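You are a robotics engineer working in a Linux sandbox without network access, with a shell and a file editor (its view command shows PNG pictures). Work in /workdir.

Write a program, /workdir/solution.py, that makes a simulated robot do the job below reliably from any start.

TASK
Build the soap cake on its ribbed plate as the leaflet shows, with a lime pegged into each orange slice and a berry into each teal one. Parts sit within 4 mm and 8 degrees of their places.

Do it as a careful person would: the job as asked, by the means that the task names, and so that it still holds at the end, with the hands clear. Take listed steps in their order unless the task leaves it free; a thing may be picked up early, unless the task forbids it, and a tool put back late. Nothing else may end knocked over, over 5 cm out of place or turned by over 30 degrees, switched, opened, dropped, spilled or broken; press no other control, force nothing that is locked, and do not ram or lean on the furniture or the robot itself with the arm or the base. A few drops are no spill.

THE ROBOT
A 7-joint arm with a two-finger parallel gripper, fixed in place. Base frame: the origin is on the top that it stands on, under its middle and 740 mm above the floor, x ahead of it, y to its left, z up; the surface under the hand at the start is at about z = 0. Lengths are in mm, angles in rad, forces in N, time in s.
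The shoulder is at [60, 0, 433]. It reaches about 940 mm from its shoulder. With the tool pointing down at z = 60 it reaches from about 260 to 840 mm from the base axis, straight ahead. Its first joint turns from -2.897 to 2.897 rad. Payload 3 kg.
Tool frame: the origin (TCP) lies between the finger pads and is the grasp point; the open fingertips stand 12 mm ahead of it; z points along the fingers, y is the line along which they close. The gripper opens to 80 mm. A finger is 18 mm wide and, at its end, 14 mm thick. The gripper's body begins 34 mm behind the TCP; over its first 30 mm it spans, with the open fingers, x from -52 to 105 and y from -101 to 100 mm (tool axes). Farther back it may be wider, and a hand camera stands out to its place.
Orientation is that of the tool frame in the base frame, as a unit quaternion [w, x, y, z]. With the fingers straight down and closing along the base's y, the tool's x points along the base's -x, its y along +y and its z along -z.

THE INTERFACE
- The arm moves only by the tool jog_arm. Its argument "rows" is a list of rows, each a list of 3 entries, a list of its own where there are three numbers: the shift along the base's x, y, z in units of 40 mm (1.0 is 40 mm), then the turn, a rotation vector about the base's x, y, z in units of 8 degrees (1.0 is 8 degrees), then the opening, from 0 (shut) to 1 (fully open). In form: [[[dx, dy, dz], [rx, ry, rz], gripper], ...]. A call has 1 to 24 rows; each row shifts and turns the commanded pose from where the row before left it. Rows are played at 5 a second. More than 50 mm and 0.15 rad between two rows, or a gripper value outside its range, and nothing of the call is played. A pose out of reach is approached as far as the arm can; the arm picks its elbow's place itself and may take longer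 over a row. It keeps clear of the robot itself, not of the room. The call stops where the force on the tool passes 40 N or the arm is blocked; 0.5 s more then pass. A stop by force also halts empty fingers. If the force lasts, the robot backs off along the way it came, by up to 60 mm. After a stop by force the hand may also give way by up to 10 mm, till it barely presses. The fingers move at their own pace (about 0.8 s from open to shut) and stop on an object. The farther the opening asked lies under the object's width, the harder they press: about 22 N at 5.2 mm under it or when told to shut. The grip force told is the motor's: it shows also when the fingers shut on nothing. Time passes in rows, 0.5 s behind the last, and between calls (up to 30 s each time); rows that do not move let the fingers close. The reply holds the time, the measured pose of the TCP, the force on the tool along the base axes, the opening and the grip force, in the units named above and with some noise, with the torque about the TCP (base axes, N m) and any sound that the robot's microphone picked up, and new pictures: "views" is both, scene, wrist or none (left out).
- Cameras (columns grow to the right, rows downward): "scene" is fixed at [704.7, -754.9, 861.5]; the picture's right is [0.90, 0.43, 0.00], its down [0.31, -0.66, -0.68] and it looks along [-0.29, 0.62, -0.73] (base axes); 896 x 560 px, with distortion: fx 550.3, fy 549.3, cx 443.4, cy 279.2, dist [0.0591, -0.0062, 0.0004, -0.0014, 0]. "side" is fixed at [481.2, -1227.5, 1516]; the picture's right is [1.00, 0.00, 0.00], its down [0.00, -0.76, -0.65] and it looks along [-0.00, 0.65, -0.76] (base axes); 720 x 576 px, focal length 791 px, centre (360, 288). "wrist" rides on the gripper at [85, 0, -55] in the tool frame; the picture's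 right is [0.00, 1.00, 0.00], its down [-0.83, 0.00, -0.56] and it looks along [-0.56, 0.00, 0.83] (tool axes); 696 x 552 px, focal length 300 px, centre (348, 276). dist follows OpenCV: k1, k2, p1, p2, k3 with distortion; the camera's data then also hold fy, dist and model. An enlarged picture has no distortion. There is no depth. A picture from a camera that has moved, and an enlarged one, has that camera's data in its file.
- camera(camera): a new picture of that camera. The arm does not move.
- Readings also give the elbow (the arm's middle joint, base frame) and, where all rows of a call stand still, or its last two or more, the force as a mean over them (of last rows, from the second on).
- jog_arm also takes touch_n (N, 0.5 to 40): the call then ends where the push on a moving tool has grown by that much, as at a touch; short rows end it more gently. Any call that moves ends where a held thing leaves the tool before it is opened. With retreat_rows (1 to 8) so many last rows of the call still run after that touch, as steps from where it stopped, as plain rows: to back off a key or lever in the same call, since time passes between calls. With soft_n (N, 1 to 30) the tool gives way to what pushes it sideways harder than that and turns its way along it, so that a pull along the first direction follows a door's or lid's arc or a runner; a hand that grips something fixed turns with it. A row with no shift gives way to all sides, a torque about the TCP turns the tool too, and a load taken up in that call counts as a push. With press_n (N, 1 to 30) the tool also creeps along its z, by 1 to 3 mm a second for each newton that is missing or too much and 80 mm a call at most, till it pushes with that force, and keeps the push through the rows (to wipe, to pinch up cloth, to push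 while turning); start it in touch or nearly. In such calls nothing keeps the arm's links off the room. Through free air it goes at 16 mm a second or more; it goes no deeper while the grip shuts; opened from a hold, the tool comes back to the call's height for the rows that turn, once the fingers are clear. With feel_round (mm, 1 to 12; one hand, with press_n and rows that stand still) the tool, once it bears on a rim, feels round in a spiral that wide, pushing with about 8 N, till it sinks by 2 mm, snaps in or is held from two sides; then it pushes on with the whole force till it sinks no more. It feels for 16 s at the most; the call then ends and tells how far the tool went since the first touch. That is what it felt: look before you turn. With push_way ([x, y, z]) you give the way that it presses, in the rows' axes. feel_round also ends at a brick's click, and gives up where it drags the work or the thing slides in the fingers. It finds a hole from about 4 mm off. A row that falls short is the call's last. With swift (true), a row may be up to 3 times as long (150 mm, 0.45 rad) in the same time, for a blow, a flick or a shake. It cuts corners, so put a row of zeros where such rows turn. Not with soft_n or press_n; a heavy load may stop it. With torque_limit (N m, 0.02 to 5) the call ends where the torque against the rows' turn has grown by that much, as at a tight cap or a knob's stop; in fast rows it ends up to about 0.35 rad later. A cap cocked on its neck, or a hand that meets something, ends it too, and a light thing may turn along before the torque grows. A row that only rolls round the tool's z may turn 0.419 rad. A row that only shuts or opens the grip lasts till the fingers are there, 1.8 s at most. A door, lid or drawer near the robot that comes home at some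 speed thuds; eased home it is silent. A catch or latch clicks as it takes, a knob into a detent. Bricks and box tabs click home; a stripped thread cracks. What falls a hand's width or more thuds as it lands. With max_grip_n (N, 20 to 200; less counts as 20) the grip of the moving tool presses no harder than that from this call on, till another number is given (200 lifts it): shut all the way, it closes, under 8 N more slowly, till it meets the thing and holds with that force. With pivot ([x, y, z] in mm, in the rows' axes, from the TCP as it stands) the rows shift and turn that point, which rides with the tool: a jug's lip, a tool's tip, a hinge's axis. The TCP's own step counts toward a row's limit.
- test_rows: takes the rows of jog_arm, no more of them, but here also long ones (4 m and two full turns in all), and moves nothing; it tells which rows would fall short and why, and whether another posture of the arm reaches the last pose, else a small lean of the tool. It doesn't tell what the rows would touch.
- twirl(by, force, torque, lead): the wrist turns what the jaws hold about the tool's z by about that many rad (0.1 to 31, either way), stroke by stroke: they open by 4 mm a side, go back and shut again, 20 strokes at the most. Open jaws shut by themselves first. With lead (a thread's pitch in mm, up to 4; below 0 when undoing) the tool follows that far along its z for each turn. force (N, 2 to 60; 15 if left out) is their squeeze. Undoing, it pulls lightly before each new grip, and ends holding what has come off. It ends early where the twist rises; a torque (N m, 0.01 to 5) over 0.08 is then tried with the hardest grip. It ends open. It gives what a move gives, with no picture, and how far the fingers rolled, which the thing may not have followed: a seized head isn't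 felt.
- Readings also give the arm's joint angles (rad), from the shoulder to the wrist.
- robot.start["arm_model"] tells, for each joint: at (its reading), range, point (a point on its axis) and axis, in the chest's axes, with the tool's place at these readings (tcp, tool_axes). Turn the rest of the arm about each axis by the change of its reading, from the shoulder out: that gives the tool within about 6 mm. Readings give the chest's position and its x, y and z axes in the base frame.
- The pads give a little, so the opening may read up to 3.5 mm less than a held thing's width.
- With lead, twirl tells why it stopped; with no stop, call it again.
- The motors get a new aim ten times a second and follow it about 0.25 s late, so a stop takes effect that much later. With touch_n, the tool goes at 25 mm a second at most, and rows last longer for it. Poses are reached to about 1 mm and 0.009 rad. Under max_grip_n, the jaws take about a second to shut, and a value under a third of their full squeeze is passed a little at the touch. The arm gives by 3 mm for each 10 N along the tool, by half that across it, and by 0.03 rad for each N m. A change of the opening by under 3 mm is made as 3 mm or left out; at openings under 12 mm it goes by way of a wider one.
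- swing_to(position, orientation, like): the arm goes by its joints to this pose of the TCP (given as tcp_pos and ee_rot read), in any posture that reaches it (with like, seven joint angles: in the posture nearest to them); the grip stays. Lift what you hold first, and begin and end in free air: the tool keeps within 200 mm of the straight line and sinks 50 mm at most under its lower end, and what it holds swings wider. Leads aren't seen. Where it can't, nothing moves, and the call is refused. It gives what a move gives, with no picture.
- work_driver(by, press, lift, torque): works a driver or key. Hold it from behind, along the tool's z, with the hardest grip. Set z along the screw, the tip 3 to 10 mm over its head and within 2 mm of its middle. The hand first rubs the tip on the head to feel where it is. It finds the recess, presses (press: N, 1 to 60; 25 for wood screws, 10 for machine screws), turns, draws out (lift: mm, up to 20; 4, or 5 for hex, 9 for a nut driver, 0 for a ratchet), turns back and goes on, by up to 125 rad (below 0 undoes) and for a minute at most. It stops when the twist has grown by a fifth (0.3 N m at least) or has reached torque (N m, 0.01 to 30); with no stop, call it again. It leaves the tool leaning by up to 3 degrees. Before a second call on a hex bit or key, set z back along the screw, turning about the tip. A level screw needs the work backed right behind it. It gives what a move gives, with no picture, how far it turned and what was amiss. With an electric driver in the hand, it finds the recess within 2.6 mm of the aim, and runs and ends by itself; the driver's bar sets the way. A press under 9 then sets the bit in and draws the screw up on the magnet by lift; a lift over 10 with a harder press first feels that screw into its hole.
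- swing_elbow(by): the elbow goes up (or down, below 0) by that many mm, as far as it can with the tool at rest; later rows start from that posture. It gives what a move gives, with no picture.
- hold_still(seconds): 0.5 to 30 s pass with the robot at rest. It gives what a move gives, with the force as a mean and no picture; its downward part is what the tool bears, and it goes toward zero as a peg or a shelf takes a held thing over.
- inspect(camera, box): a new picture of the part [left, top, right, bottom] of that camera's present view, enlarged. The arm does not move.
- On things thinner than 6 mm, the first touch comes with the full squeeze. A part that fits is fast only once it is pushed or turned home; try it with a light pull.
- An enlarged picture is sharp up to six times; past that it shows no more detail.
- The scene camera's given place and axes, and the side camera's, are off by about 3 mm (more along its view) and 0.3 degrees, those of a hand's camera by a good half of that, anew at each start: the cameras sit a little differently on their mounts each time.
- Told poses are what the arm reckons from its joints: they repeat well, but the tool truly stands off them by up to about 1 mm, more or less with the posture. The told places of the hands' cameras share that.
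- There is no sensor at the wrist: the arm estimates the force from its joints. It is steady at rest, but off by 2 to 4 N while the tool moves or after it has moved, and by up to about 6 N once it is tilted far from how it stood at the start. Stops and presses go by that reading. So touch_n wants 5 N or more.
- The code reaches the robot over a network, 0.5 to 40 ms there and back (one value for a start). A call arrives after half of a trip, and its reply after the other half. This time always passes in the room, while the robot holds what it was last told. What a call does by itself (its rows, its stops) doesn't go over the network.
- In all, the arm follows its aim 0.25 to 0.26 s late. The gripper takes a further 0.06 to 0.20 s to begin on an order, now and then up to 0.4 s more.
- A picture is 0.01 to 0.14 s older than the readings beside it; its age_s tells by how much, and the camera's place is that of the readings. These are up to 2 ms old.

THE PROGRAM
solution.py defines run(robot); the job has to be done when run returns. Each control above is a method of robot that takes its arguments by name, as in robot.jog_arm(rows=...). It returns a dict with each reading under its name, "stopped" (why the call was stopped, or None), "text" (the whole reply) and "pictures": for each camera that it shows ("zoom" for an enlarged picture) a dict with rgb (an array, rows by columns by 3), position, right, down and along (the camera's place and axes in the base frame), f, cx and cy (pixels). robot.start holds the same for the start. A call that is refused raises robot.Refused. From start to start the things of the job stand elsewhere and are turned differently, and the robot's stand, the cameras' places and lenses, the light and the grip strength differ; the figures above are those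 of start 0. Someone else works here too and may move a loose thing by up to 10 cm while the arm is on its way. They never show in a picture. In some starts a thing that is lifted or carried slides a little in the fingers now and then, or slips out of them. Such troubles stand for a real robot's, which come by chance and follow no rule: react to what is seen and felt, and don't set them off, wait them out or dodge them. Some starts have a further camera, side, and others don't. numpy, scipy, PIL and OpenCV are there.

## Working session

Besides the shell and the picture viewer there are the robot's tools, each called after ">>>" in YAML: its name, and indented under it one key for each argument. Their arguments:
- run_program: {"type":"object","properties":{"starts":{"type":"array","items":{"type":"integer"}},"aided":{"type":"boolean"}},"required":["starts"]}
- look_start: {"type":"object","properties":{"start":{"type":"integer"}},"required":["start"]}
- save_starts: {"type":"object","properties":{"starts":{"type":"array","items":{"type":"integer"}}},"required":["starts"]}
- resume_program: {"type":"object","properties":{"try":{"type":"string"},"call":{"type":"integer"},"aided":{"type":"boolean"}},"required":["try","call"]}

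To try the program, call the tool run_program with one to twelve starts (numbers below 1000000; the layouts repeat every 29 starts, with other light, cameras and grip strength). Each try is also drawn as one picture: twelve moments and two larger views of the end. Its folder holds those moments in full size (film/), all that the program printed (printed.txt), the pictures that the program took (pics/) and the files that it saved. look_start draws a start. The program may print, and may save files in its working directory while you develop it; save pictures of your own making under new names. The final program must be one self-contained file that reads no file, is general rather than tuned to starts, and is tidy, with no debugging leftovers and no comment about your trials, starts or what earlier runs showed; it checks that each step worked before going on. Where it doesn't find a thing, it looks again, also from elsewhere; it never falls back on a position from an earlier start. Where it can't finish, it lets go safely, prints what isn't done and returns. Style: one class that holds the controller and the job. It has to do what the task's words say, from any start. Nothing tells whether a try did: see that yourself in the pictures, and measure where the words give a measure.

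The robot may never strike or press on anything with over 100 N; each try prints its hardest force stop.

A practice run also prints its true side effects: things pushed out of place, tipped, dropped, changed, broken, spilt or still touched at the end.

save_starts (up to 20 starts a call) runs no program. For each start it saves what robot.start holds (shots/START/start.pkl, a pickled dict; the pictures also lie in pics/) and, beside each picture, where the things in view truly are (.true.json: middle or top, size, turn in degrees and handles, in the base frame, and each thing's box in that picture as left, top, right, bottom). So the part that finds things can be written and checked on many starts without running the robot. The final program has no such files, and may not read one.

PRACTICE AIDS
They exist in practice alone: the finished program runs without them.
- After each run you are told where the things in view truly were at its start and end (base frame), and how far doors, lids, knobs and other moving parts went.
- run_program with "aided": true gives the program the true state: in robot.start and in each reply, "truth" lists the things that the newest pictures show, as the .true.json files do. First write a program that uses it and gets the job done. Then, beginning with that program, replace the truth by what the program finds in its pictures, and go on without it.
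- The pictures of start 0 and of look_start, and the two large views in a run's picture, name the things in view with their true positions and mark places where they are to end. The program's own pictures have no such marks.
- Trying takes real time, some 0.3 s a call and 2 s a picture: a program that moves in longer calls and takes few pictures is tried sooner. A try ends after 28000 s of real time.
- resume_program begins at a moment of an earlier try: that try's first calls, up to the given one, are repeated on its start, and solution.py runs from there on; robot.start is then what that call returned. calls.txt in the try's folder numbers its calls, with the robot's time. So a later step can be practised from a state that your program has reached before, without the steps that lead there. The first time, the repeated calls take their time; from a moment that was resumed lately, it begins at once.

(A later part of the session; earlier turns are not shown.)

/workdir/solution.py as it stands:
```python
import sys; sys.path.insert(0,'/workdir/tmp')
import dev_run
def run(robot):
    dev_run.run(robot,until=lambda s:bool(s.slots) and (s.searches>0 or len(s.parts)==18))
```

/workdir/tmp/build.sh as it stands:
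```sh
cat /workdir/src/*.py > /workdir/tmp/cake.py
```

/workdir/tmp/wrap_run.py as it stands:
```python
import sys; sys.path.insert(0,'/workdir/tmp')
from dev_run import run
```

```bash
cd /workdir && cat src/6_job.py src/9_run.py
```

```text
    # ------------------------------------------------------------ choosing the next move

    def part_in(self, slot):
        return next((part for part in self.parts if sits_in(part, slot)), None)

    def empty_slots(self):
        return sorted((slot for slot in self.slots if not self.part_in(slot)), key=lambda slot: RECIPE.index(slot.kind))

    def loose_parts(self):
        return besides(self.parts, [self.part_in(slot) for slot in self.slots])

    def maps(self, without=()):
        return Record(low=self.ground(without), high=self.airspace(), near=self.joints, failed=self.failed)

    def cake_goals(self, maps, kind, pose):
        """Goals on the cake for a part that is due, the best kind first."""
        empty = self.empty_slots()
        slots = [slot for slot in empty if slot.kind == kind == empty[0].kind and is_vacant(maps.low, slot)]
        if not slots:
            return
        poses = np.concatenate([variants(kind, slot.pose) for slot in slots])
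        yield Record(poses=poses, drop=5 if kind in TOPPINGS else 0, give=0)
        # A lime that can only be held by its tips goes in crosswise and is turned with a second grasp.
        if kind == "lime" and min(length((pose - slot.pose)[:3, 3]) for slot in slots) > 10:
            poses = np.concatenate([slot.pose @ turn(Z, steps(24)) for slot in slots])
        yield Record(poses=poses, drop=8, give=PEG_GIVE if kind in TOPPINGS else 0)

    def plan_onto_cake(self, part, maps):
        picks = (best_pick(maps, part.kind, part.pose, goals) for goals in self.cake_goals(maps, part.kind, part.pose))
        return next(filter(None, picks), None)

    def plan_regrasp(self, part, maps):
        """A pick that lays a part on the mat so that the next grasp can finish it, or at least more upright."""
        kind, spots = part.kind, free_spots(maps.low)
        for rest in RESTS[kind]:
            goals = resting_goals(kind, rest, spots)
            if tilt(rest) < tilt(part.pose) + 15 * DEG and best_pick(maps, kind, part.pose, goals):
                sequels = [self.plan_onto_cake(Record(kind=kind, pose=pose), maps) for pose in goals.poses[:16]]
                costs = np.array([sequel.cost if sequel else np.inf for sequel in sequels])
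                goals.poses = goals.poses[:16][costs < costs.min() + 1.5]
                pick = best_pick(maps, kind, part.pose, goals)
                if pick:
                    return pick
        lower = table_goals(maps, kind, tilt(part.pose) - 20 * DEG)
        return next(filter(None, (best_pick(maps, kind, part.pose, goals) for goals in lower)), None)

    def plan_set_aside(self, part, maps):
        """A pick that moves a part, lying as it does, to a free spot."""
        spots = free_spots(maps.low)
        spots = spots[length(spots - part.pose[:3, 3]) > 60]
        goals = resting_goals(part.kind, shift(-part.pose[:3, 3]) @ part.pose, spots)
        return next(filter(None, (best_pick(maps, part.kind, part.pose, goals, rough) for rough in (False, True))), None)

    def in_the_way(self, part):
        """The loose or later parts that keep the hand from a part, or that part from its place."""
        settled = [other for other in besides(self.parts, self.loose_parts())
                   if RECIPE.index(other.kind) <= RECIPE.index(part.kind)]
        maps = self.maps(besides(self.parts, settled))
        pick = self.plan_onto_cake(part, maps) or self.plan_set_aside(part, maps)
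        if not pick:
            return []
        load, void = carry(pick.hold, CORNERS[part.kind]), blank_ground(part.pose[:3, 3], -1000)
        points = np.r_[carry(pick.tool, hand_points(pick.opening, [])),
                       carry(pick.delivery.tool, hand_points(pick.delivery.opening, np.r_[load, (load + load.mean(0)) / 2]))]
        return [other for other in besides(self.parts, settled + [part])
                if headroom(with_parts(void, [other]), points, 4) < FINGER_GAP]

    def next_pick(self):
        """The part to take next and how: straight onto the cake, else for a regrasp, else out of another's way."""
        kind = self.empty_slots()[0].kind
        # Awkward parts go first, while there is a choice of places.
        due = sorted((part for part in self.loose_parts() if part.kind == kind),
                     key=lambda part: (part.pose[2, 3] < 45, -round(tilt(part.pose), 1), -length(part.pose[:2, 3])))
        blockers = chain.from_iterable(map(self.in_the_way, due))
        for plan, parts in ((self.plan_onto_cake, due), (self.plan_regrasp, due), (self.plan_set_aside, blockers),
                            (self.plan_set_aside, due)):
            for part in parts:
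                pick = plan(part, self.maps([part]))
                if pick:
                    return part, pick
        self.failed, self.parts = [], besides(self.parts, due)
        self.study([Record(kind=kind, place=middle(kind, part.pose), views=[]) for part in due])
        raise RuntimeError(f"no grasp for any {kind} part")

    # ------------------------------------------------------------ picking and placing

    def fit_closely(self, kind, pose, information, slack):
        """Fits a part to one enlarged view. Returns its pose and the fit's support."""
        view = self.zoom(middle(kind, pose), REACH[kind] + 18)
        return fit([view], kind, pose, information, slack) if view else (pose, 0.0)

    def check_reach(self, tool):
        if "would fall short" in self.robot.test_rows(rows=self.rows_to(tool, 40)[:24])["text"]:
            self.failed.append(tool)
            raise RuntimeError("the arm cannot go straight down here")

    def descend(self, tool, stages, way=Z):
        """Goes down to a pose in stages of (height over it, mm a row). Returns how far over it the hand ends."""
        for height, step in stages:
            if not self.glide(shift(way * height / way[2]) @ tool, step, touch_n=TOUCH_FORCE):
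                break
        return self.tool[2, 3] - tool[2, 3]

    def withdraw(self, way):
        self.glide(shift(way) @ self.tool, 12)

    def hover(self, plan):
        try:
            self.travel(plan.hover)
        except RuntimeError:
            if not self.reading["stopped"]:
                self.failed.append(plan.tool)
            raise

    def pick(self, part, plan):
        """Looks at a part from above, takes it and lifts it."""
        self.set_grip(plan.opening)
        self.hover(plan)
        self.rest()
        pose, support = self.fit_closely(part.kind, part.pose, trust([5, 5, 0.3, 0.3, 0.3, 10]), 6.0)
        if support < 0.4:
            self.forget(part)
            self.search(part.pose[:3, 3])
            raise RuntimeError(f"a {part.kind} part is not where it was")
        moved, part.pose = length(middle(part.kind, pose) - middle(part.kind, part.pose)), pose
        tool = pose @ np.linalg.inv(plan.hold)
        if moved > 3 or length(turn_between(tool, plan.tool)) > 8 * DEG and part.kind not in ROUND:
            raise RuntimeError(f"a {part.kind} part has shifted")
        self.check_reach(tool)
        short = self.descend(tool, ((35, 5), (6, 3), (0, 1.5)), plan.way)
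        if short < 2.5:
            self.set_grip(0)
        self.forget(part)
        width = self.reading["width"]
        if short >= 2.5 or width < EMPTY_WIDTH or abs(width + 1.5 - plan.width) > 4 and not plan.rough:
            self.failed.append(tool)
            self.set_grip(plan.opening)
            self.withdraw(plan.way)
            self.search(pose[:3, 3])
            raise RuntimeError(f"the fingers missed a {part.kind} part")
        hold = np.linalg.inv(self.tool) @ pose
        hold[1, 3] = plan.hold[1, 3]
        self.load = Record(kind=part.kind, hold=hold, width=plan.width, gauge=width, rough=plan.rough, tries=0,
                           goals=[Record(**{**vars(plan.goals), "drop": plan.goals.drop + 2})])
        self.withdraw(plan.way)
        self.check_load()

    def check_load(self):
        """Measures how the load lies in the fingers, or searches for it if it has slipped out."""
        load = self.load
        self.rest()
        if abs(self.reading["width"] - load.gauge) > 1.5:
            self.rest(2.0)
        load.gauge = self.reading["width"]
        if load.gauge < EMPTY_WIDTH:
            self.load, place = None, self.tool[:3, 3]
            self.unsure |= length((self.tool - self.plate)[:2, 3]) < 180
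            self.set_grip(80)
            self.search(place)
            raise RuntimeError(f"a {load.kind} part slipped out of the fingers")
        pose = self.tool @ load.hold
        view = None if load.rough else self.zoom(middle(load.kind, pose), REACH[load.kind] + 18)
        if view:
            load.hold = np.linalg.inv(view.tool) @ fit_in_hand(view, load.kind, view.tool @ load.hold)

    def deliver(self):
        """Carries the load to where it was picked for or, failing that, to a free spot, and lets go of it there."""
        load, maps = self.load, self.maps()
        load.tries += 1
        options = chain(load.goals if load.tries < 4 else [], table_goals(maps, load.kind, np.pi))
        plan = next(filter(None, (best_delivery(maps, load.kind, load.hold, load.width, goals) for goals in options)),
                    None)
        if plan is None:
            raise RuntimeError(f"no place to put a {load.kind} part")
        planned = load.hold
        try:
            self.hover(plan)
        finally:
            self.check_load()
        if distance_between(load.kind, planned, load.hold) > 4:
            raise RuntimeError(f"a {load.kind} part slid in the fingers")
        goal = plan.goal
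        slot = next((slot for slot in self.slots if slot.kind == load.kind and length((slot.pose - goal)[:3, 3]) < 9), None)
        if slot and slot.base:
            self.measure_hole(slot, [view for view in [self.zoom(carry(slot.pose, Z * PEG_LENGTH), 25)] if view], 0.3)
            goal[:3, 3] = slot.pose[:3, 3]
        self.lower(goal, plan.raised, maps.low, NUDGES[load.kind in TOPPINGS] if slot else [(0, 0)])
        self.set_grip(plan.opening)
        self.load = None
        self.withdraw(Z * HOVER)
        self.rest()
        if slot:
            self.confirm(slot, goal)
        else:
            self.study([Record(kind=load.kind, place=middle(load.kind, goal), views=[])])

    def lower(self, goal, raised, ground, nudges):
        """Sets the load gently into its seat; where it meets an edge, it is lifted and tried a little aside."""
        load = self.load
        entry = max(-headroom(ground, carry(goal, CORNERS[load.kind]), 4), raised)
        axes = goal if load.kind in SLICES else upright_axes(self.tool)
        self.check_reach(shift(Z * raised) @ goal @ np.linalg.inv(load.hold))
        for nudge in nudges:
            tool = shift(axes[:3, :2] @ nudge) @ goal @ np.linalg.inv(load.hold)
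            stages = [(height, step) for height, step in ((entry + 9, 5), (entry + 3, 2))
                      if height < self.tool[2, 3] - tool[2, 3] + 1]
            short = self.descend(tool, stages + [(raised or -0.7, 1.5)])
            seated = short < (9.5 if load.kind in TOPPINGS else raised + 1.6) or nudge is nudges[-1] and short < 5
            if seated and abs(self.reading["width"] - load.gauge) < 1.5:
                return
            self.withdraw(Z * 4)
            self.check_load()
        self.failed.append(tool)
        self.unsure = True
        self.withdraw(Z * HOVER)
        raise RuntimeError(f"a {load.kind} part does not go into its place")

    # ------------------------------------------------------------ checking the work

    def confirm(self, slot, pose):
        """Looks whether the part that was let go is in its slot; if it is not, searches for it."""
        if slot.kind in HOLES:
            hole = carry(pose, HOLES[slot.kind])
            seen = locate_hole([view for view in [self.zoom(hole, 30)] if view], hole, (3, 3, 0.1))
            pose = None if seen is None else shift(seen - hole) @ pose
        else:
            pose, support = self.fit_closely(slot.kind, pose, trust([1, 1, 1, 2, 2, 10]), 4.0)
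            pose = pose if support > 0.4 else None
        self.unsure |= pose is None or slot.kind == "core" or len(self.empty_slots()) == 1
        if pose is None:
            self.search(slot.pose[:3, 3])
            raise RuntimeError(f"a {slot.kind} part is not in its place")
        self.parts.append(Record(kind=slot.kind, pose=pose))

    def measure_hole(self, slot, views, height_doubt):
        """Moves a topping's place, and the part under it, to the hole that the views show. False if they show none."""
        base = self.part_in(slot.base)
        hole = carry(base.pose, HOLES[base.kind])
        seen = locate_hole(views, hole, (3, 3, height_doubt))
        if seen is not None:
            base.pose, slot.pose[:3, 3] = shift(seen - hole) @ base.pose, seen - Z * PEG_LENGTH
        return seen is not None

    def inspect(self):
        """Looks the cake over from three sides, measuring the open holes and the toppings."""
        centre, count = carry(self.plate, Z * (PLATE_FLOOR + SLICE_HEIGHT)), len(self.parts)
        views = [view for view in (self.zoom(centre, 95) for _ in self.tour(centre, 3, 220, (58, 72), 1.0)) if view]
        if len(views) < 2:
            raise RuntimeError("the cake cannot be looked over")
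        self.unsure = False
        for slot in self.slots:
            part = self.part_in(slot)
            if slot.base and part:
                part.pose, support = fit(views, part.kind, part.pose, trust([3, 3, 3, 4, 4, 10]), 4.0)
                if support < 0.35:
                    self.forget(part)
            elif slot.base and self.part_in(slot.base) and not self.measure_hole(slot, views, 1):
                self.forget(self.part_in(slot.base))
        if len(self.parts) < count:
            self.search(centre)

    # ------------------------------------------------------------ the job

    def step(self):
        """Does the one thing that the state of the work calls for. True once the cake is complete."""
        if self.load:
            return self.deliver()
        if not self.slots:
            return self.survey()
        empty = self.empty_slots()
        due = empty[0].kind if empty else None
        lost = [kind for kind in RECIPE if self.missing(kind)]
        if self.unsure:
            return self.inspect()
        if lost and (self.searches == 0 or due in lost and all(part.kind != due for part in self.loose_parts())):
            places = carry(self.mat, [(0, 0, 0), (280, 0, 0), (-280, 0, 0), (0, 200, 0), (0, -200, 0)])
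            self.search(places[self.searches % len(places)])
            if any(self.missing(kind) for kind in lost):
                raise RuntimeError(f"not found yet: {', '.join(filter(self.missing, RECIPE))}")
        elif empty:
            self.pick(*self.next_pick())
        return not empty

    def let_go(self):
        """Puts a load down where that is safe, else straight below, and lifts the hand clear."""
        for _ in range(2):
            if self.load:
                self.load.goals = []
                with suppress(RuntimeError):
                    self.deliver()
        if self.load:
            self.glide(shift(-Z * self.tool[2, 3]) @ self.tool, 1.5, touch_n=TOUCH_FORCE)
            self.set_grip(self.reading["width"] + 12)
        self.withdraw(Z * HOVER)

    def build(self):
        """Works step by step until the cake is complete, or until many steps have brought it no further."""
        idle, fewest = 0, np.inf
        while idle < MOST_IDLE_STEPS:
            try:
                if self.step():
                    print("The cake is complete.")
                    return
            except (RuntimeError, ValueError, self.robot.Refused) as setback:
                print(f"Setback: {setback}.")
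            idle += 1
            if self.slots and len(self.empty_slots()) < fewest:
                idle, fewest = 0, len(self.empty_slots())
        self.let_go()
        print("Not done:", ", ".join(slot.kind for slot in self.empty_slots()) or "the cake could not be checked")

def run(robot):
    CakeBuilder(robot).build()
```

```bash
cd /workdir && cat src/2_vision.py
```

```text
# ---------------------------------------------------------------- pictures

def make_view(picture, gains=1.0):
    rgb = np.ascontiguousarray(picture["rgb"])
    focal, cx, cy = picture["f"], picture["cx"], picture["cy"]
    if np.any(picture.get("dist", 0)):
        lens = np.array([[focal, 0, cx], [0, picture.get("fy", focal), cy], [0, 0, 1]])
        rgb = cv2.undistort(rgb, lens, np.array(picture["dist"], float), None,
                            np.array([[focal, 0, cx], [0, focal, cy], [0, 0, 1]]))
    image = np.minimum(cv2.GaussianBlur((rgb * gains).astype(np.float32), (0, 0), 0.7), 255)
    told = frame(picture["right"], picture["down"], picture["along"], picture["position"])
    return Record(image=np.round(image).astype(np.uint8), told=told, camera=told, focal=focal,
                  centre=np.array([cx, cy]), tool=None, opening=None, masks={}, outlines={})


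def project(view, points):
    """Pixels and depths of points."""
    local = (points - view.camera[:3, 3]) @ view.camera[:3, :3]
    depth = np.maximum(local[..., 2], 1e-3)
    return local[..., :2] / depth[..., None] * view.focal + view.centre, depth


def in_picture(view, pixels, border=2):
    return ((pixels > border) & (pixels < np.array(view.image.shape[1::-1]) - 1 - border)).all(-1)


def sample(image, pixels):
    """An image's values at a 2D array of pixels."""
    pixels = np.clip(pixels, -1e4, 1e4).astype(np.float32)
    return cv2.remap(image, pixels[..., 0], pixels[..., 1], cv2.INTER_LINEAR,
                     borderMode=cv2.BORDER_REPLICATE).astype(np.float32)


def hand_boxes(opening):
    fingers = [(x, sorted(side * (np.array(y) + opening / 2)), z) for x, y, z in FINGER_BOXES for side in (1, -1)]
    return np.array(fingers + list(BODY_BOXES[:2]), float)


def behind_hand(view, points):
    """Which points the hand hides from its own camera."""
    if view.tool is None:
        return np.zeros(len(points), bool)
    back = np.linalg.inv(view.tool)
    eye = carry(back, view.camera[:3, 3])
    boxes = hand_boxes(view.opening) + [-0.5, 0.5]
    ends = (boxes - eye[:, None]) / (carry(back, points) - eye + 1e-9)[:, None, :, None]
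    enter, leave = ends.min(-1).max(-1), ends.max(-1).min(-1)
    return ((enter < leave) & (enter < 1) & (leave > 0)).any(1)


def uncovered(view):
    """Image that is 1 where the hand does not stand in the picture."""
    free = np.ones(view.image.shape[:2], np.uint8)
    if view.tool is not None:
        for box in hand_boxes(view.opening) + [-2, 2]:
            pixels, depth = project(view, carry(view.tool, skin(box, 30)))
            cv2.fillConvexPoly(free, cv2.convexHull(pixels[depth > 10].astype(np.int32)), 0)
    return free


def colour_mask(view, kind):
    if kind not in view.masks:
        hue_low, hue_high, pale, strong, dark = COLOURS[kind]
        hue, saturation, value = cv2.split(cv2.cvtColor(view.image.astype(np.float32) / 255, cv2.COLOR_RGB2HSV))
        mask = ((hue - hue_low) % 360 <= hue_high - hue_low) & (saturation > pale) & (saturation < strong)
        mask = (mask & (value > dark)).astype(np.uint8)
        for operation in (cv2.MORPH_OPEN, cv2.MORPH_CLOSE):
            mask = cv2.morphologyEx(mask, operation, np.ones((3, 3)))
        view.masks[kind] = mask
    return view.masks[kind]


def outline(view, kind):
    """Evenly spaced sub-pixel points on the borders of a colour, with their outward normals."""
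    if kind not in view.outlines:
        mask = colour_mask(view, kind)
        contours = [c[:, 0] for c in cv2.findContours(mask, cv2.RETR_EXTERNAL, cv2.CHAIN_APPROX_NONE)[0] if len(c) > 12]
        pixels = np.concatenate(contours + [np.empty((0, 2), int)])[:60000:2]
        pixels = pixels[in_picture(view, pixels, 4)]
        normals = np.empty((0, 2))
        if len(pixels):
            soft = cv2.GaussianBlur(mask.astype(np.float32), (0, 0), 2.5)
            slope = np.stack([cv2.Sobel(soft, -1, 1, 0), cv2.Sobel(soft, -1, 0, 1)], -1)
            normals = -unit(slope[pixels[:, 1], pixels[:, 0]])
            offsets = np.arange(-4, 5.1, 0.5)
            profile = sample(view.image, pixels[:, None] + offsets[:, None] * normals[:, None])
            outside = profile[:, -3:].mean(1)
            contrast = profile[:, :3].mean(1) - outside
            share = np.einsum("ntc,nc->nt", profile - outside[:, None], contrast) / (length(contrast)[:, None] ** 2 + 1)
            pixels = pixels + normals * (offsets[0] - 0.25 + 0.5 * np.clip(share, 0, 1).sum(1))[:, None]
        view.outlines[kind] = pixels, normals
    return view.outlines[kind]


# ---------------------------------------------------------------- fitting shapes to outlines

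def silhouette_gaps(view, kind, pose, pixels):
    """For picture points: their distance (mm) outside a shape's silhouette, its normal and its 3D point there."""
    gaps, normals = np.full(len(pixels), np.inf), np.zeros((len(pixels), 2))
    points = np.zeros((len(pixels), 3))
    for piece in SHAPES[kind]:
        corners = carry(pose, piece)
        flat = project(view, corners)[0]
        first = cv2.convexHull(flat.astype(np.float32), returnPoints=False)[:, 0]
        second = np.roll(first, -1)
        edges = flat[second] - flat[first]
        outward = unit(edges[:, ::-1] * [1, -1])
        distance = pixels @ outward.T - (outward * flat[first]).sum(1)
        side, distance = distance.argmax(1), distance.max(1)
        share = ((pixels - flat[first[side]]) * edges[side]).sum(1) / (length(edges[side]) ** 2 + 1e-9)
        on_edge = corners[first[side]] + np.clip(share, 0, 1)[:, None] * (corners[second] - corners[first])[side]
        nearer = distance < gaps
        gaps[nearer], normals[nearer], points[nearer] = distance[nearer], outward[side[nearer]], on_edge[nearer]
    return gaps * project(view, points)[1] / view.focal, normals, points


def nearby_outline(view, kind, pose, slack):
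    """Up to some 200 outline points round a shape, and how many pixels of outline each stands for."""
    pixels, normals = outline(view, kind)
    centre, depth = project(view, middle(kind, pose))
    scale = depth / view.focal
    near = np.flatnonzero(length(pixels - centre) * scale < 1.3 * REACH[kind] + slack)
    stride = len(near) // 200 + 1
    return Record(view=view, pixels=pixels[near[::stride]], normals=normals[near[::stride]], spacing=2.2 * stride,
                  scale=scale)


def trust(sigmas, axes=np.eye(4)):
    """Information matrix for a pose: shifts (mm) and turns (degrees) along and about the given axes."""
    basis = np.kron(np.eye(2), axes[:3, :3])
    return basis @ np.diag((np.array(sigmas, float) * np.repeat([1, DEG], 3)) ** -2) @ basis.T


def fit(views, kind, pose, information, slack=6.0):
    """Moves a shape onto the outlines in the views. Returns its pose and the share of its rim that they bear out."""
    start, pose, data = pose, pose.copy(), [nearby_outline(view, kind, pose, slack) for view in views]
    finest = 0.9 if kind == "cream" else 0.45
    # The arm's told poses are a little off, so each of several views may shift by itself.
    wobble, firmness = np.zeros((len(data), 3)), 1.5 if len(data) > 1 else 1e4
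    for scale in np.r_[np.geomspace(slack, finest, 9), [finest] * 3]:
        centre = middle(kind, pose)
        matrix = np.eye(6 + wobble.size) * firmness
        matrix[:6, :6] = information
        pull = matrix @ np.r_[middle(kind, start) - centre, turn_between(pose, start), -wobble.ravel()]
        for index, d in enumerate(data):
            gaps, normals, points = silhouette_gaps(d.view, kind, shift(wobble[index]) @ pose, d.pixels)
            usable = ((normals * d.normals).sum(1) > (0.0 if scale > 3 else 0.6)) & ~behind_hand(d.view, points)
            weights = usable * d.spacing * d.scale / (1 + (gaps / scale) ** 2) ** 2 / (1.5 * scale ** 2)
            lean = -(normals * (d.pixels - d.view.centre)).sum(1) / d.view.focal
            push = np.c_[normals, lean] @ d.view.camera[:3, :3].T
            jacobian = np.c_[push, np.cross(points - centre, push), np.kron(np.arange(len(data)) == index, push)]
            matrix += jacobian.T @ (weights[:, None] * jacobian)
            pull += jacobian.T @ (weights * gaps)
            d.explained = d.spacing * (usable * np.exp(-0.5 * (gaps / (1.6 * finest)) ** 2)).sum()
        step = np.linalg.solve(matrix, pull)
        pose = shift(centre + step[:3]) @ turn(step[3:6]) @ shift(-centre) @ pose
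        wobble += step[6:].reshape(-1, 3)
    hulls = [cv2.convexHull(project(view, carry(pose, CORNERS[kind]))[0].astype(np.float32)) for view in views]
    return pose, np.mean([d.explained / cv2.arcLength(hull, True) for d, hull in zip(data, hulls)])


def fit_in_hand(view, kind, pose):
    """The pose of a held part: about as it was, unless it fits clearly better slid down or swung between the pads."""
    axes = upright_axes(view.tool)
    firm, support = fit([view], kind, pose, trust([1, 1, 0.6, 1, 2, 1], axes), 3.0)
    guesses = [shift(-Z * drop) @ turned_in_place(kind, pose, axes[:3, 1] * swing * DEG)
               for drop, swing in ((0, 0), (4, 0), (9, 0), (2, 15), (2, -15))]
    fits = [fit([view], kind, guess, trust([2, 1, 5, 1, 8, 1], axes), 4.0) for guess in guesses]
    return max(fits + [(firm, support + 0.06)], key=lambda pair: pair[1])[0]


def find_hole(view, place, axes=np.eye(4), search=6.0):
    """The middle of a dark peg hole near a place on a flat face, or None."""
    ticks = np.arange(-search - 6, search + 6, 0.25)
    patch = place + lattice(ticks, ticks, [0]) @ axes[:3, :3].T
    pixels = project(view, patch)[0]
    if not in_picture(view, pixels).all():
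        return None
    value = sample(view.image, pixels.reshape(len(ticks), -1, 2)).max(-1)
    dark = (value < 0.68 * np.median(value)) & ~behind_hand(view, patch).reshape(value.shape)
    dark = cv2.morphologyEx(dark.astype(np.uint8), cv2.MORPH_OPEN, np.ones((5, 5)))
    for contour in cv2.findContours(dark, cv2.RETR_EXTERNAL, cv2.CHAIN_APPROX_NONE)[0]:
        (column, row), radius = cv2.minEnclosingCircle(contour)
        if abs(radius / 4 - HOLE_RADIUS) < 0.7 and cv2.contourArea(contour) > 0.6 * np.pi * radius ** 2:
            return place + axes[:3, :2] @ (ticks[0] + np.array([row, column]) / 4)
    return None


def centre_of_colour(views, kind, place):
    """The middle of the space near a place that shows a kind's colour in most views."""
    ticks = np.arange(-54, 55, 3)
    space = (place + lattice(ticks, ticks, ticks)).reshape(len(ticks), -1, 3)
    votes = sum(sample(colour_mask(view, kind), project(view, space)[0]) for view in views) * (space[..., 2] > 0)
    inside = space[votes > votes.max() - 0.5]
    for radius in (1.5, 1.1, 1.0, 1.0):
        distance = length(inside - place)
        place = inside[distance < max(radius * REACH[kind], distance.min() + 10)].mean(0)
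    return place


def recognise(views, kind, place):
    """The best pose for a part of this kind near a place, whichever way it rests, and its support."""
    place, fits = centre_of_colour(views, kind, place), []
    for rest in RESTS[kind]:
        for heading in steps(1 if abs(rest[2, 2]) > 0.99 and kind in ROUND else 8):
            guess = shift(place) @ turn(Z, heading) @ rest @ shift(-MIDDLE[kind])
            fits.append(fit(views, kind, guess, trust([10, 10, 10, 6, 6, 30]), 12.0))
        fits.sort(key=lambda pair: -pair[1])
        if fits[0][1] > 0.8:
            break
    # A part may lean on an edge.
    guesses = [turned_in_place(kind, fits[0][0], axis * 14 * DEG) for axis in ring(1, 0, 6) if fits[0][1] < 0.8]
    pose, support = max((fit(views, kind, guess, trust([10, 10, 10, 30, 30, 30]), 4.0)
                         for guess in guesses + [pair[0] for pair in fits[:2]]), key=lambda pair: pair[1])
    if kind in HOLES:
        flipped = pose @ shift(Z * HOLES[kind][2]) @ turn(X, np.pi)
        pose = max(pose, flipped, key=lambda option: hole_evidence(views, kind, option))
    if tilt(pose) < 7 * DEG:
        level = turned_in_place(kind, pose, np.cross(pose[:3, 2], Z))
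        return fit(views, kind, level, trust([3, 3, 3, 0.01, 0.01, 10]), 2.0)[0], support
    rolls = pose @ turn(Z, steps(360 if kind in ROUND else 2 if kind == "lime" else 1))
    return rolls[rolls[:, 2, 0].argmin()], support


def blanked(view, parts):
    """A view with the given parts painted over."""
    image = view.image.copy()
    for part in parts:
        for piece in SHAPES[part.kind]:
            pixels, depth = project(view, carry(part.pose, piece + 1.5 * unit(piece - piece.mean(0))))
            if depth.min() > 10:
                cv2.fillConvexPoly(image, cv2.convexHull(np.clip(pixels, -1e4, 1e4).astype(np.int32)), (0, 0, 0))
    return Record(**{**vars(view), "image": image, "masks": {}, "outlines": {}})


def locate_hole(views, place, doubt):
    """A level hole's place from its sight lines and an estimate with these doubts (mm); None if no view shows it."""
    matrix = np.diag(np.array(doubt, float) ** -2)
    pull, sightings = matrix @ place, 0
    for view in views:
        seen = find_hole(view, place)
        if seen is not None:
            ray = unit(seen - view.camera[:3, 3])
            across = (np.eye(3) - np.outer(ray, ray)) / 0.25 ** 2
            matrix, pull, sightings = matrix + across, pull + across @ seen, sightings + 1
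    return np.linalg.solve(matrix, pull) if sightings else None


def hole_evidence(views, kind, pose):
    """Counts up where a view shows the hole that this pose puts before it, and a little down where it does not."""
    place = carry(pose, HOLES[kind])
    facing = [view for view in views if unit(view.camera[:3, 3] - place) @ pose[:3, 2] > 0.3]
    return sum(3 if find_hole(view, place, pose, 3.0) is not None else -1 for view in facing)


# ---------------------------------------------------------------- maps of the table top

def top_view(views, images, centre, half, cell, z):
    """The images laid on a level plane round a centre and averaged (rows along x), and how many show each cell."""
    ticks = np.arange(-half, half + cell / 2, cell)
    plane = lattice(centre[0] + ticks, centre[1] + ticks, [z]).reshape(len(ticks), -1, 3)
    total, count = np.zeros((2,) + plane.shape[:2], np.float32)
    for view, image in zip(views, images):
        pixels = project(view, plane)[0]
        shown = in_picture(view, pixels) * sample(uncovered(view), pixels)
        total += shown * sample(image.astype(np.float32), pixels)
        count += shown
    return Record(value=total / np.maximum(count, 1), count=count, plane=plane, cell=cell)


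def brightness(view):
    """Logarithm of a view's brightness."""
    return np.log(view.image.mean(-1) + 8)


def find_plate(views):
    """Roughly where a bright disc of the plate's size lies on a dark ground, or None."""
    score = 0
    for view in views:
        top = top_view([view], [brightness(view)], (0, 0), 1000, 5, RIB_TOP)
        contrasts = []
        for inner, outer in zip(ring(78 / 5, 0, 24), ring(112 / 5, 0, 24)):
            (a, seen_a), (b, seen_b) = ([np.roll(m, -np.round(spot[:2]).astype(int), (0, 1))
                                         for m in (top.value, top.count)] for spot in (inner, outer))
            contrasts.append(np.clip(a - b, -0.7, 0.7) * seen_a * seen_b)
        score = score + np.mean(contrasts, 0)
    score = cv2.GaussianBlur(score, (0, 0), 2)
    return top.plane.reshape(-1, 3)[score.argmax()] * [1, 1, 0] if score.max() > 0.25 else None


def find_rectangle(top, size, guess, play):
    """The pose of the rectangle of this size whose inside stands out most from its outside in a top view."""
    half = np.array(size) / 2
    along = np.linspace(-0.95, 0.95, 40)
    rim = np.concatenate([np.c_[along, np.full(40, side)][:, ::order] for side in (1, -1) for order in (1, -1)])
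    outward = np.c_[np.trunc(rim), np.zeros(len(rim))]
    rim = np.c_[rim * half, np.zeros(len(rim))]
    best, headings = shift(guess), steps(120)[:60]
    for step, width in ((play / 6, 14), (4, 7), (1, 3), (0.4, 2.5)):
        ticks = np.arange(-6, 7) * step
        options = (best @ turn(Z, headings)[:, None] @ shift(lattice(ticks, ticks, [0]))).reshape(-1, 4, 4)
        cells = [(carry(options, rim + side * width * outward) - top.plane[0, 0])[..., 1::-1] / top.cell
                 for side in (-1, 1)]
        shown = np.minimum(*[sample(top.count, c) for c in cells]) >= 1
        contrast = np.clip(sample(top.value, cells[0]) - sample(top.value, cells[1]), -0.8, 0.8)
        best, headings = options[(contrast * shown).sum(1).argmax()], np.arange(-6, 7) * step / (2 * half[0])
    return best


def find_spots(views, kind, centre):
    """Places round a centre where the views agree on a patch of a kind's colour and size, the clearest first."""
    radius = {"lime": 6, "berry": 7, "cream": 11}.get(kind, 18)
    scores, planes = [], []
    for z in (12, 26, 40) if kind in TOPPINGS else (35,):
        top = top_view(views, [colour_mask(view, kind) for view in views], centre, 640, 3, z)
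        inner, outer = (cv2.GaussianBlur(top.value, (0, 0), size / 3) for size in (0.6 * radius, 3 * radius))
        scores.append((inner - outer) * (top.count > 1.5))
        planes.append(top.plane)
    scores, planes = np.array(scores).ravel(), np.array(planes).reshape(-1, 3)
    order = np.flatnonzero(scores > 0.25)
    places, spots = planes[order[np.argsort(-scores[order])]], []
    while len(places):
        spots.append(places[0])
        places = places[length((places - places[0])[:, :2]) > 1.2 * REACH[kind]]
    return spots


def plate_colour(views, centre):
    spots = centre + lathe([(radius, PLATE_FLOOR) for radius in range(10, 80, 5)])[None]
    return np.median(np.concatenate([sample(view.image, project(view, spots)[0])[0] for view in views]), 0)


def rib_heading(views, centre):
    """The heading of a sector's middle, from the gold ribs on either side of it."""
    spots = np.stack([centre + ring(radius, RIB_TOP - 0.7, 720) for radius in np.arange(42, 78, 2)])
    phase = 0
    for view in views:
        pixels = project(view, spots)[0]
        colour = sample(view.image, pixels)
        gold = np.maximum(0, (colour[..., 0] - colour[..., 2]) / (colour[..., 0] + 1) - 0.15)
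        phase += (gold * in_picture(view, pixels) * np.exp(8j * steps(720))).sum()
    return np.angle(-phase) / 8


def find_leaflet(views):
    """Points of the printed sheet, by stereo: those on the steep plane that most matched features share."""
    sift = cv2.SIFT_create(3000)
    features = [sift.detectAndCompute(cv2.cvtColor(view.image, cv2.COLOR_RGB2GRAY), uncovered(view)) for view in views]
    cloud = []
    for i, j in zip(*np.triu_indices(len(views), 1)):
        pairs = cv2.BFMatcher().knnMatch(features[i][1], features[j][1], k=2)
        pairs = [(best.queryIdx, best.trainIdx) for best, second in pairs if best.distance < 0.8 * second.distance]
        for pair in pairs:
            eyes = [views[k].camera[:3, 3] for k in (i, j)]
            rays = [views[k].camera[:3, :3] @ np.r_[(features[k][0][n].pt - views[k].centre) / views[k].focal, 1]
                    for k, n in zip((i, j), pair)]
            depths = np.linalg.lstsq(np.c_[rays[0], -rays[1]], eyes[1] - eyes[0], rcond=None)[0]
            ends = [eye + depth * ray for eye, depth, ray in zip(eyes, depths, rays)]
            if length(ends[0] - ends[1]) < 3 and depths.min() > 0 and 35 < ends[0][2] < 320:
                cloud.append((ends[0] + ends[1]) / 2)
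    cloud, best = np.array(cloud), np.empty((0, 3))
    random = np.random.default_rng(0)
    for _ in range(600 if len(cloud) > 20 else 0):
        a, b, c = cloud[random.choice(len(cloud), 3, replace=False)]
        normal = unit(np.cross(b - a, c - a))
        on_plane = cloud[np.abs((cloud - a) @ normal) < 4]
        if 0.2 < abs(normal[2]) < 0.8 and len(on_plane) > len(best):
            best = on_plane
    return best


def calibrate(views, centre):
    """How the hand camera truly sits, and the plate's centre, from the plate's rim seen from several sides."""
    data = [nearby_outline(view, "plate", shift(centre), 10) for view in views]

    def correction(x):
        return shift(x[:3]) @ turn(x[3:6] / 100)

    def residuals(x, scale):
        result = [x[:6] / [4, 4, 4, 0.5, 0.5, 0.5], x[8:] / 0.4]
        for d, wobble in zip(data, x[8:].reshape(-1, 3)):
            d.view.camera = shift(wobble) @ d.view.told @ correction(x)
            gaps = silhouette_gaps(d.view, "plate", shift([x[6], x[7], 0]), d.pixels)[0]
            result.append(2 * gaps / np.hypot(gaps, scale))
        return np.concatenate(result)

    x = np.r_[np.zeros(6), centre[:2], np.zeros(3 * len(views))]
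    for scale in (6, 2, 0.6):
        x = least_squares(residuals, x, args=(scale,), max_nfev=15).x
    return correction(x), np.r_[x[6:8], 0]


# ---------------------------------------------------------------- height map

def paint(ground, corners):
    """Raises a height map to the top of a convex piece."""
    low = np.maximum(np.floor(corners.min(0)[:2] - ground.origin).astype(int), 0)
    high = np.minimum(np.ceil(corners.max(0)[:2] - ground.origin).astype(int) + 1, ground.height.shape)
    if (high <= low).any():
        return
    x, y = np.ogrid[low[0]:high[0], low[1]:high[1]]
    x, y = x + ground.origin[0], y + ground.origin[1]
    top, bottom = np.full(high - low, corners[:, 2].max()), np.full(high - low, -1e3)
    for a, b, c, d in np.unique(ConvexHull(corners).equations.round(4), axis=0):
        level = -(a * x + b * y + d) / (c if abs(c) > 1e-3 else 1e-3)
        top, bottom = (top, np.maximum(bottom, level)) if c < -1e-3 else (np.minimum(top, level), bottom)
    window = ground.height[low[0]:high[0], low[1]:high[1]]
    window[:] = np.where(top >= bottom - 0.5, np.maximum(window, top), window)


def widened(ground, margin):
    """The height map with everything on it grown sideways by a margin."""
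    if margin not in ground.grown:
        disc = cv2.getStructuringElement(cv2.MORPH_ELLIPSE, (2 * margin + 1,) * 2)
        ground.grown[margin] = cv2.dilate(ground.height, disc)
    return ground.grown[margin]


def headroom(ground, points, margin):
    """How far the lowest of the points (the last axis but one) lies over the widened height map."""
    cells = np.clip(np.rint(points[..., :2] - ground.origin).astype(int), 0, len(ground.height) - 1)
    return (points[..., 2] - widened(ground, margin)[cells[..., 0], cells[..., 1]]).min(-1)
```

```bash
cd /workdir && cat tmp/sim.py tmp/lg.py tmp/st.py; sh tmp/build.sh; python -c "
import sys; sys.path.insert(0,'tmp'); import cake; print('ok')"
```

```text
"""offline plan simulation from the first saved state of a layout (tmp/states/N.pkl -> path)"""
from st import *
import os,time,re
def first_state(s):
    fs=[f for f in glob.glob('/workdir/runs/*/dbg/*_state.pkl') if int(re.search(r'start(\d+)',f)[1])==s]
    best=None
    for run in sorted({f.split('/')[3][:3] for f in fs})[::-1]:
        n=min(int(os.path.basename(f)[:3]) for f in fs if f.split('/')[3][:3]==run); b=state(run,s,n)
        if best is None or len(b.parts)>len(best.parts): best=b
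    return best
def desc(T): return f"lean {180-np.degrees(tilt(T)):.0f} cam {np.degrees(np.arcsin(np.clip(T[2,0],-1,1))):.0f} sl {np.degrees(np.arcsin(T[2,1])):.0f}"
def simulate(s,b,thr=5):
    T0=time.time(); n=0; idle=0; b.study=lambda spots:None; b.failed=[]; rng=np.random.default_rng(s)
    while b.empty_slots() and idle<7:
        n+=1; t0=time.time(); k=b.empty_slots()[0].kind; due=[p for p in b.loose_parts() if p.kind==k]
        if not due:
            sl=b.empty_slots()[0]; print('   missing',sl.kind); b.parts.append(Record(kind=sl.kind,pose=sl.pose)); continue
        try: part,pick=b.next_pick()
        except RuntimeError as e:
            print('   FAIL',e,[(middle(k,p.pose).round(),int(np.degrees(tilt(p.pose)))) for p in due],f'{time.time()-t0:.0f}s'); continue
        b.forget(part); d=pick.delivery; new=Record(kind=part.kind,pose=d.goal)
        oncake=length((d.goal-b.plate)[:2,3])<70
        if tilt(d.goal)>.01:
            r=min(RESTS[part.kind],key=lambda r:abs(tilt(r)-tilt(d.goal))); up=d.goal[2,:3]; cands=(r@turn(Z,steps(72 if part.kind in ROUND else 2)))[:,2,:3]; want=cands[(cands@up).argmax()]
            ax=np.cross(want,up); new.pose=d.goal@turn(unit(ax),np.arcsin(length(ax)))
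            if not oncake: new.pose[2,3]+=MAT_TOP-carry(new.pose,CORNERS[part.kind])[:,2].min()
        cake=any(sits_in(new,sl) for sl in b.slots); idle=0 if cake else idle+1
        if not oncake: new.pose=turned_in_place(part.kind,new.pose,Z*rng.normal()*.1)
        if pick.cost>thr or not cake or time.time()-t0>10:
            print(f"   {part.kind} {middle(part.kind,part.pose).round()} t{np.degrees(tilt(part.pose)):.0f} c{pick.cost:.1f} {"ROUGH " if pick.rough else ""}w{pick.width:.0f}/{pick.opening:.0f} [{desc(pick.tool)}] -> {'cake' if oncake else d.goal[:2,3].round()} t{np.degrees(tilt(d.goal)):.0f} [{desc(d.tool)}] up {d.raised:.1f} {time.time()-t0:.0f}s".replace('. ',' ').replace('.]',']').replace(' sl 0','').replace(' sl -0',''))
        b.parts.append(new); b.reading['joint angles']=d.hover
    print(s,'moves',n,'left',len(b.empty_slots()),round(time.time()-T0),'s',flush=True)
if __name__=='__main__':
    for s in map(int,sys.argv[1:]): simulate(s,first_state(s))
"""compact view of run logs: only anomalies. usage: lg.py RUN [starts...] [-a t0 t1]"""
import sys,glob,re
import numpy as np
def nums(s): return [float(x) for x in re.findall(r'-?\d+\.?\d*',s)]
def show(f):
    L=open(f).read().split('\n'); out=[]; lastpick=None; seen=False; prev=None; rep=0
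    for l in L:
        b=l[7:]; flag=False
        if b.startswith('survey'): seen=True; flag=int(b.split()[1])!=18
        elif b.startswith('PICK'):
            lastpick=re.sub(r' +',' ',l); c=float(re.search(r'cost (\S+)',b)[1]); continue
        elif b.startswith('  fit'):
            m=re.search(r'fit (\S+) (\S+) #\d+ d \[(.*?)\] r \[(.*?)\] sup (\S+)',b); d=np.array(nums(m[3])); r=np.array(nums(m[4])); s=float(m[5])
            if m[2] in('core','berry','cream'): r=r[:2]
            flag=np.linalg.norm(d)>2 or np.linalg.norm(r)>4 or s<(0.45 if m[1]=='check_load' else 0.65)
        elif b.startswith('  hole'):
            flag='None' in b or np.linalg.norm(nums(b.split('[')[1]))>2
        elif b.startswith('  descend'):
            m=re.search(r'to (\S+) short (\S+)',b); flag=float(m[2])-float(m[1])>2.2
        elif b.startswith('  rec'): flag=seen or float(re.search(r'sup (\S+)',b)[1])<0.6
        elif b.startswith('  closed'): flag=False
        elif b.startswith('  stopped'): flag='changed by as much' not in b
        elif b.startswith('INSPECT'): flag=False
        else: flag=bool(l.strip())
        if flag:
            key=re.sub(r'[-\d. ]+','',l)
            if key==prev:
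                rep+=1
                if rep>1: lastpick=None; continue
            else:
                if rep>1: out.append(f'       (x{rep-1} more)')
                rep=0
            prev=key
            if lastpick: out.append(lastpick[:150]); lastpick=None
            out.append('  '+re.sub(r' +',' ',l)[:170])
    print('==',f.split('/')[-2]); print('\n'.join(out[:MAX]))
    if len(out)>MAX: print('...',len(out)-MAX,'more; last:',out[-1])
a=sys.argv[1:]; MAX=45
if '-m' in a: i=a.index('-m'); MAX=int(a[i+1]); del a[i:i+2]
if '-a' in a:
    i=a.index('-a'); t0,t1=float(a[i+1]),float(a[i+2])
    for l in open(f'/workdir/runs/{a[0]}_start{a[1]}/log.txt'):
        try: t=float(l[:6])
        except: t=t0
        if t0<=t<=t1 and 'changed by as much' not in l: print(re.sub(r' +',' ',l.rstrip())[:170])
else:
    for f in ([f'/workdir/runs/{a[0]}_start{s}/log.txt' for s in a[1:]] or sorted(glob.glob(f'/workdir/runs/{a[0]}_start*/log.txt'))): show(f)
"""load a saved state into an offline CakeBuilder"""
import sys,pickle,glob,numpy as np,cv2
sys.path.insert(0,'/workdir/tmp')
import cake
from cake import *
np.set_printoptions(precision=2,suppress=True,linewidth=200)
def state(run,s,n):
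    d=pickle.load(open(glob.glob(f'/workdir/runs/{run}_start{s}/dbg/{n:03d}_*.pkl')[0],'rb'))
    b=CakeBuilder.__new__(CakeBuilder); j=d.pop('joints'); b.__dict__.update(d)
    b.furniture.height=(cv2.imdecode(b.furniture.height,-1)/10).astype(np.float32)
    T=arm_frames(j)[2]; x,y,z,w=Rotation.from_matrix(T[:3,:3]).as_quat()
    b.reading={'joint angles':j,'tcp_pos':T[:3,3],'ee_rot':[w,x,y,z],'width':80.0}; b.load=None
    return b
def item(run,s,n):
    d=pickle.load(open(glob.glob(f'/workdir/runs/{run}_start{s}/dbg/{n:03d}_*.pkl')[0],'rb'))
    for v in d['views']: v.image=cv2.imdecode(v.image,1)
    return Record(**d)
def draw(v,kind,poses,cols=((255,0,255),(0,255,0),(0,200,255)),w=520):
    im=v.image.copy()
    for p in outline(v,kind)[0].astype(int): im[p[1],p[0]]=(255,255,255)
    for T,c in zip(poses,cols):
        for piece in SHAPES[kind]:
            px=project(v,carry(T,piece))[0]; cv2.polylines(im,[(cv2.convexHull(px.astype(np.float32))*16).astype(np.int32)],True,c,1,cv2.LINE_AA,4)
    return cv2.resize(im,(w,int(w*im.shape[0]/im.shape[1])),interpolation=cv2.INTER_AREA)
def sheet(ims,cols,name='/workdir/tmp/m0.png'):
    h=max(i.shape[0] for i in ims); w=max(i.shape[1] for i in ims); rows=(len(ims)+cols-1)//cols; S=np.zeros((rows*h,cols*w,3),np.uint8)
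    for k,i in enumerate(ims): S[k//cols*h:k//cols*h+i.shape[0],k%cols*w:k%cols*w+i.shape[1]]=i
    cv2.imwrite(name,S[...,::-1])
def show(items,cols=3,w=460):
    ims=[]
    for run,s,n in items:
        d=item(run,s,n)
        for v in d.views:
            if hasattr(d,'kind'): im=draw(v,d.kind,[d.before,d.after],w=w)
            else:
                im=v.image.copy(); cv2.polylines(im,[project(v,d.place+ring(3.7,0,24))[0].astype(np.int32)],True,(255,0,255)); im=cv2.resize(im,(w,int(w*im.shape[0]/im.shape[1])))
            cv2.putText(im,f'{s}#{n}',(5,18),0,0.6,(255,255,0),2); ims.append(im)
    sheet(ims,cols)
if __name__=='__main__':
    run=sys.argv[1]; show([(run,*map(int,a.split('#'))) for a in sys.argv[2:]])
ok
```

```bash
cd /workdir && cp tmp/wrap_run.py solution.py && rm -rf src_016 && cp -r src src_017 && df -h /workdir | tail -1 && du -sh runs
```

```text
/dev/vda        252G  5.6G   76G   7% /
4.0G	runs
```

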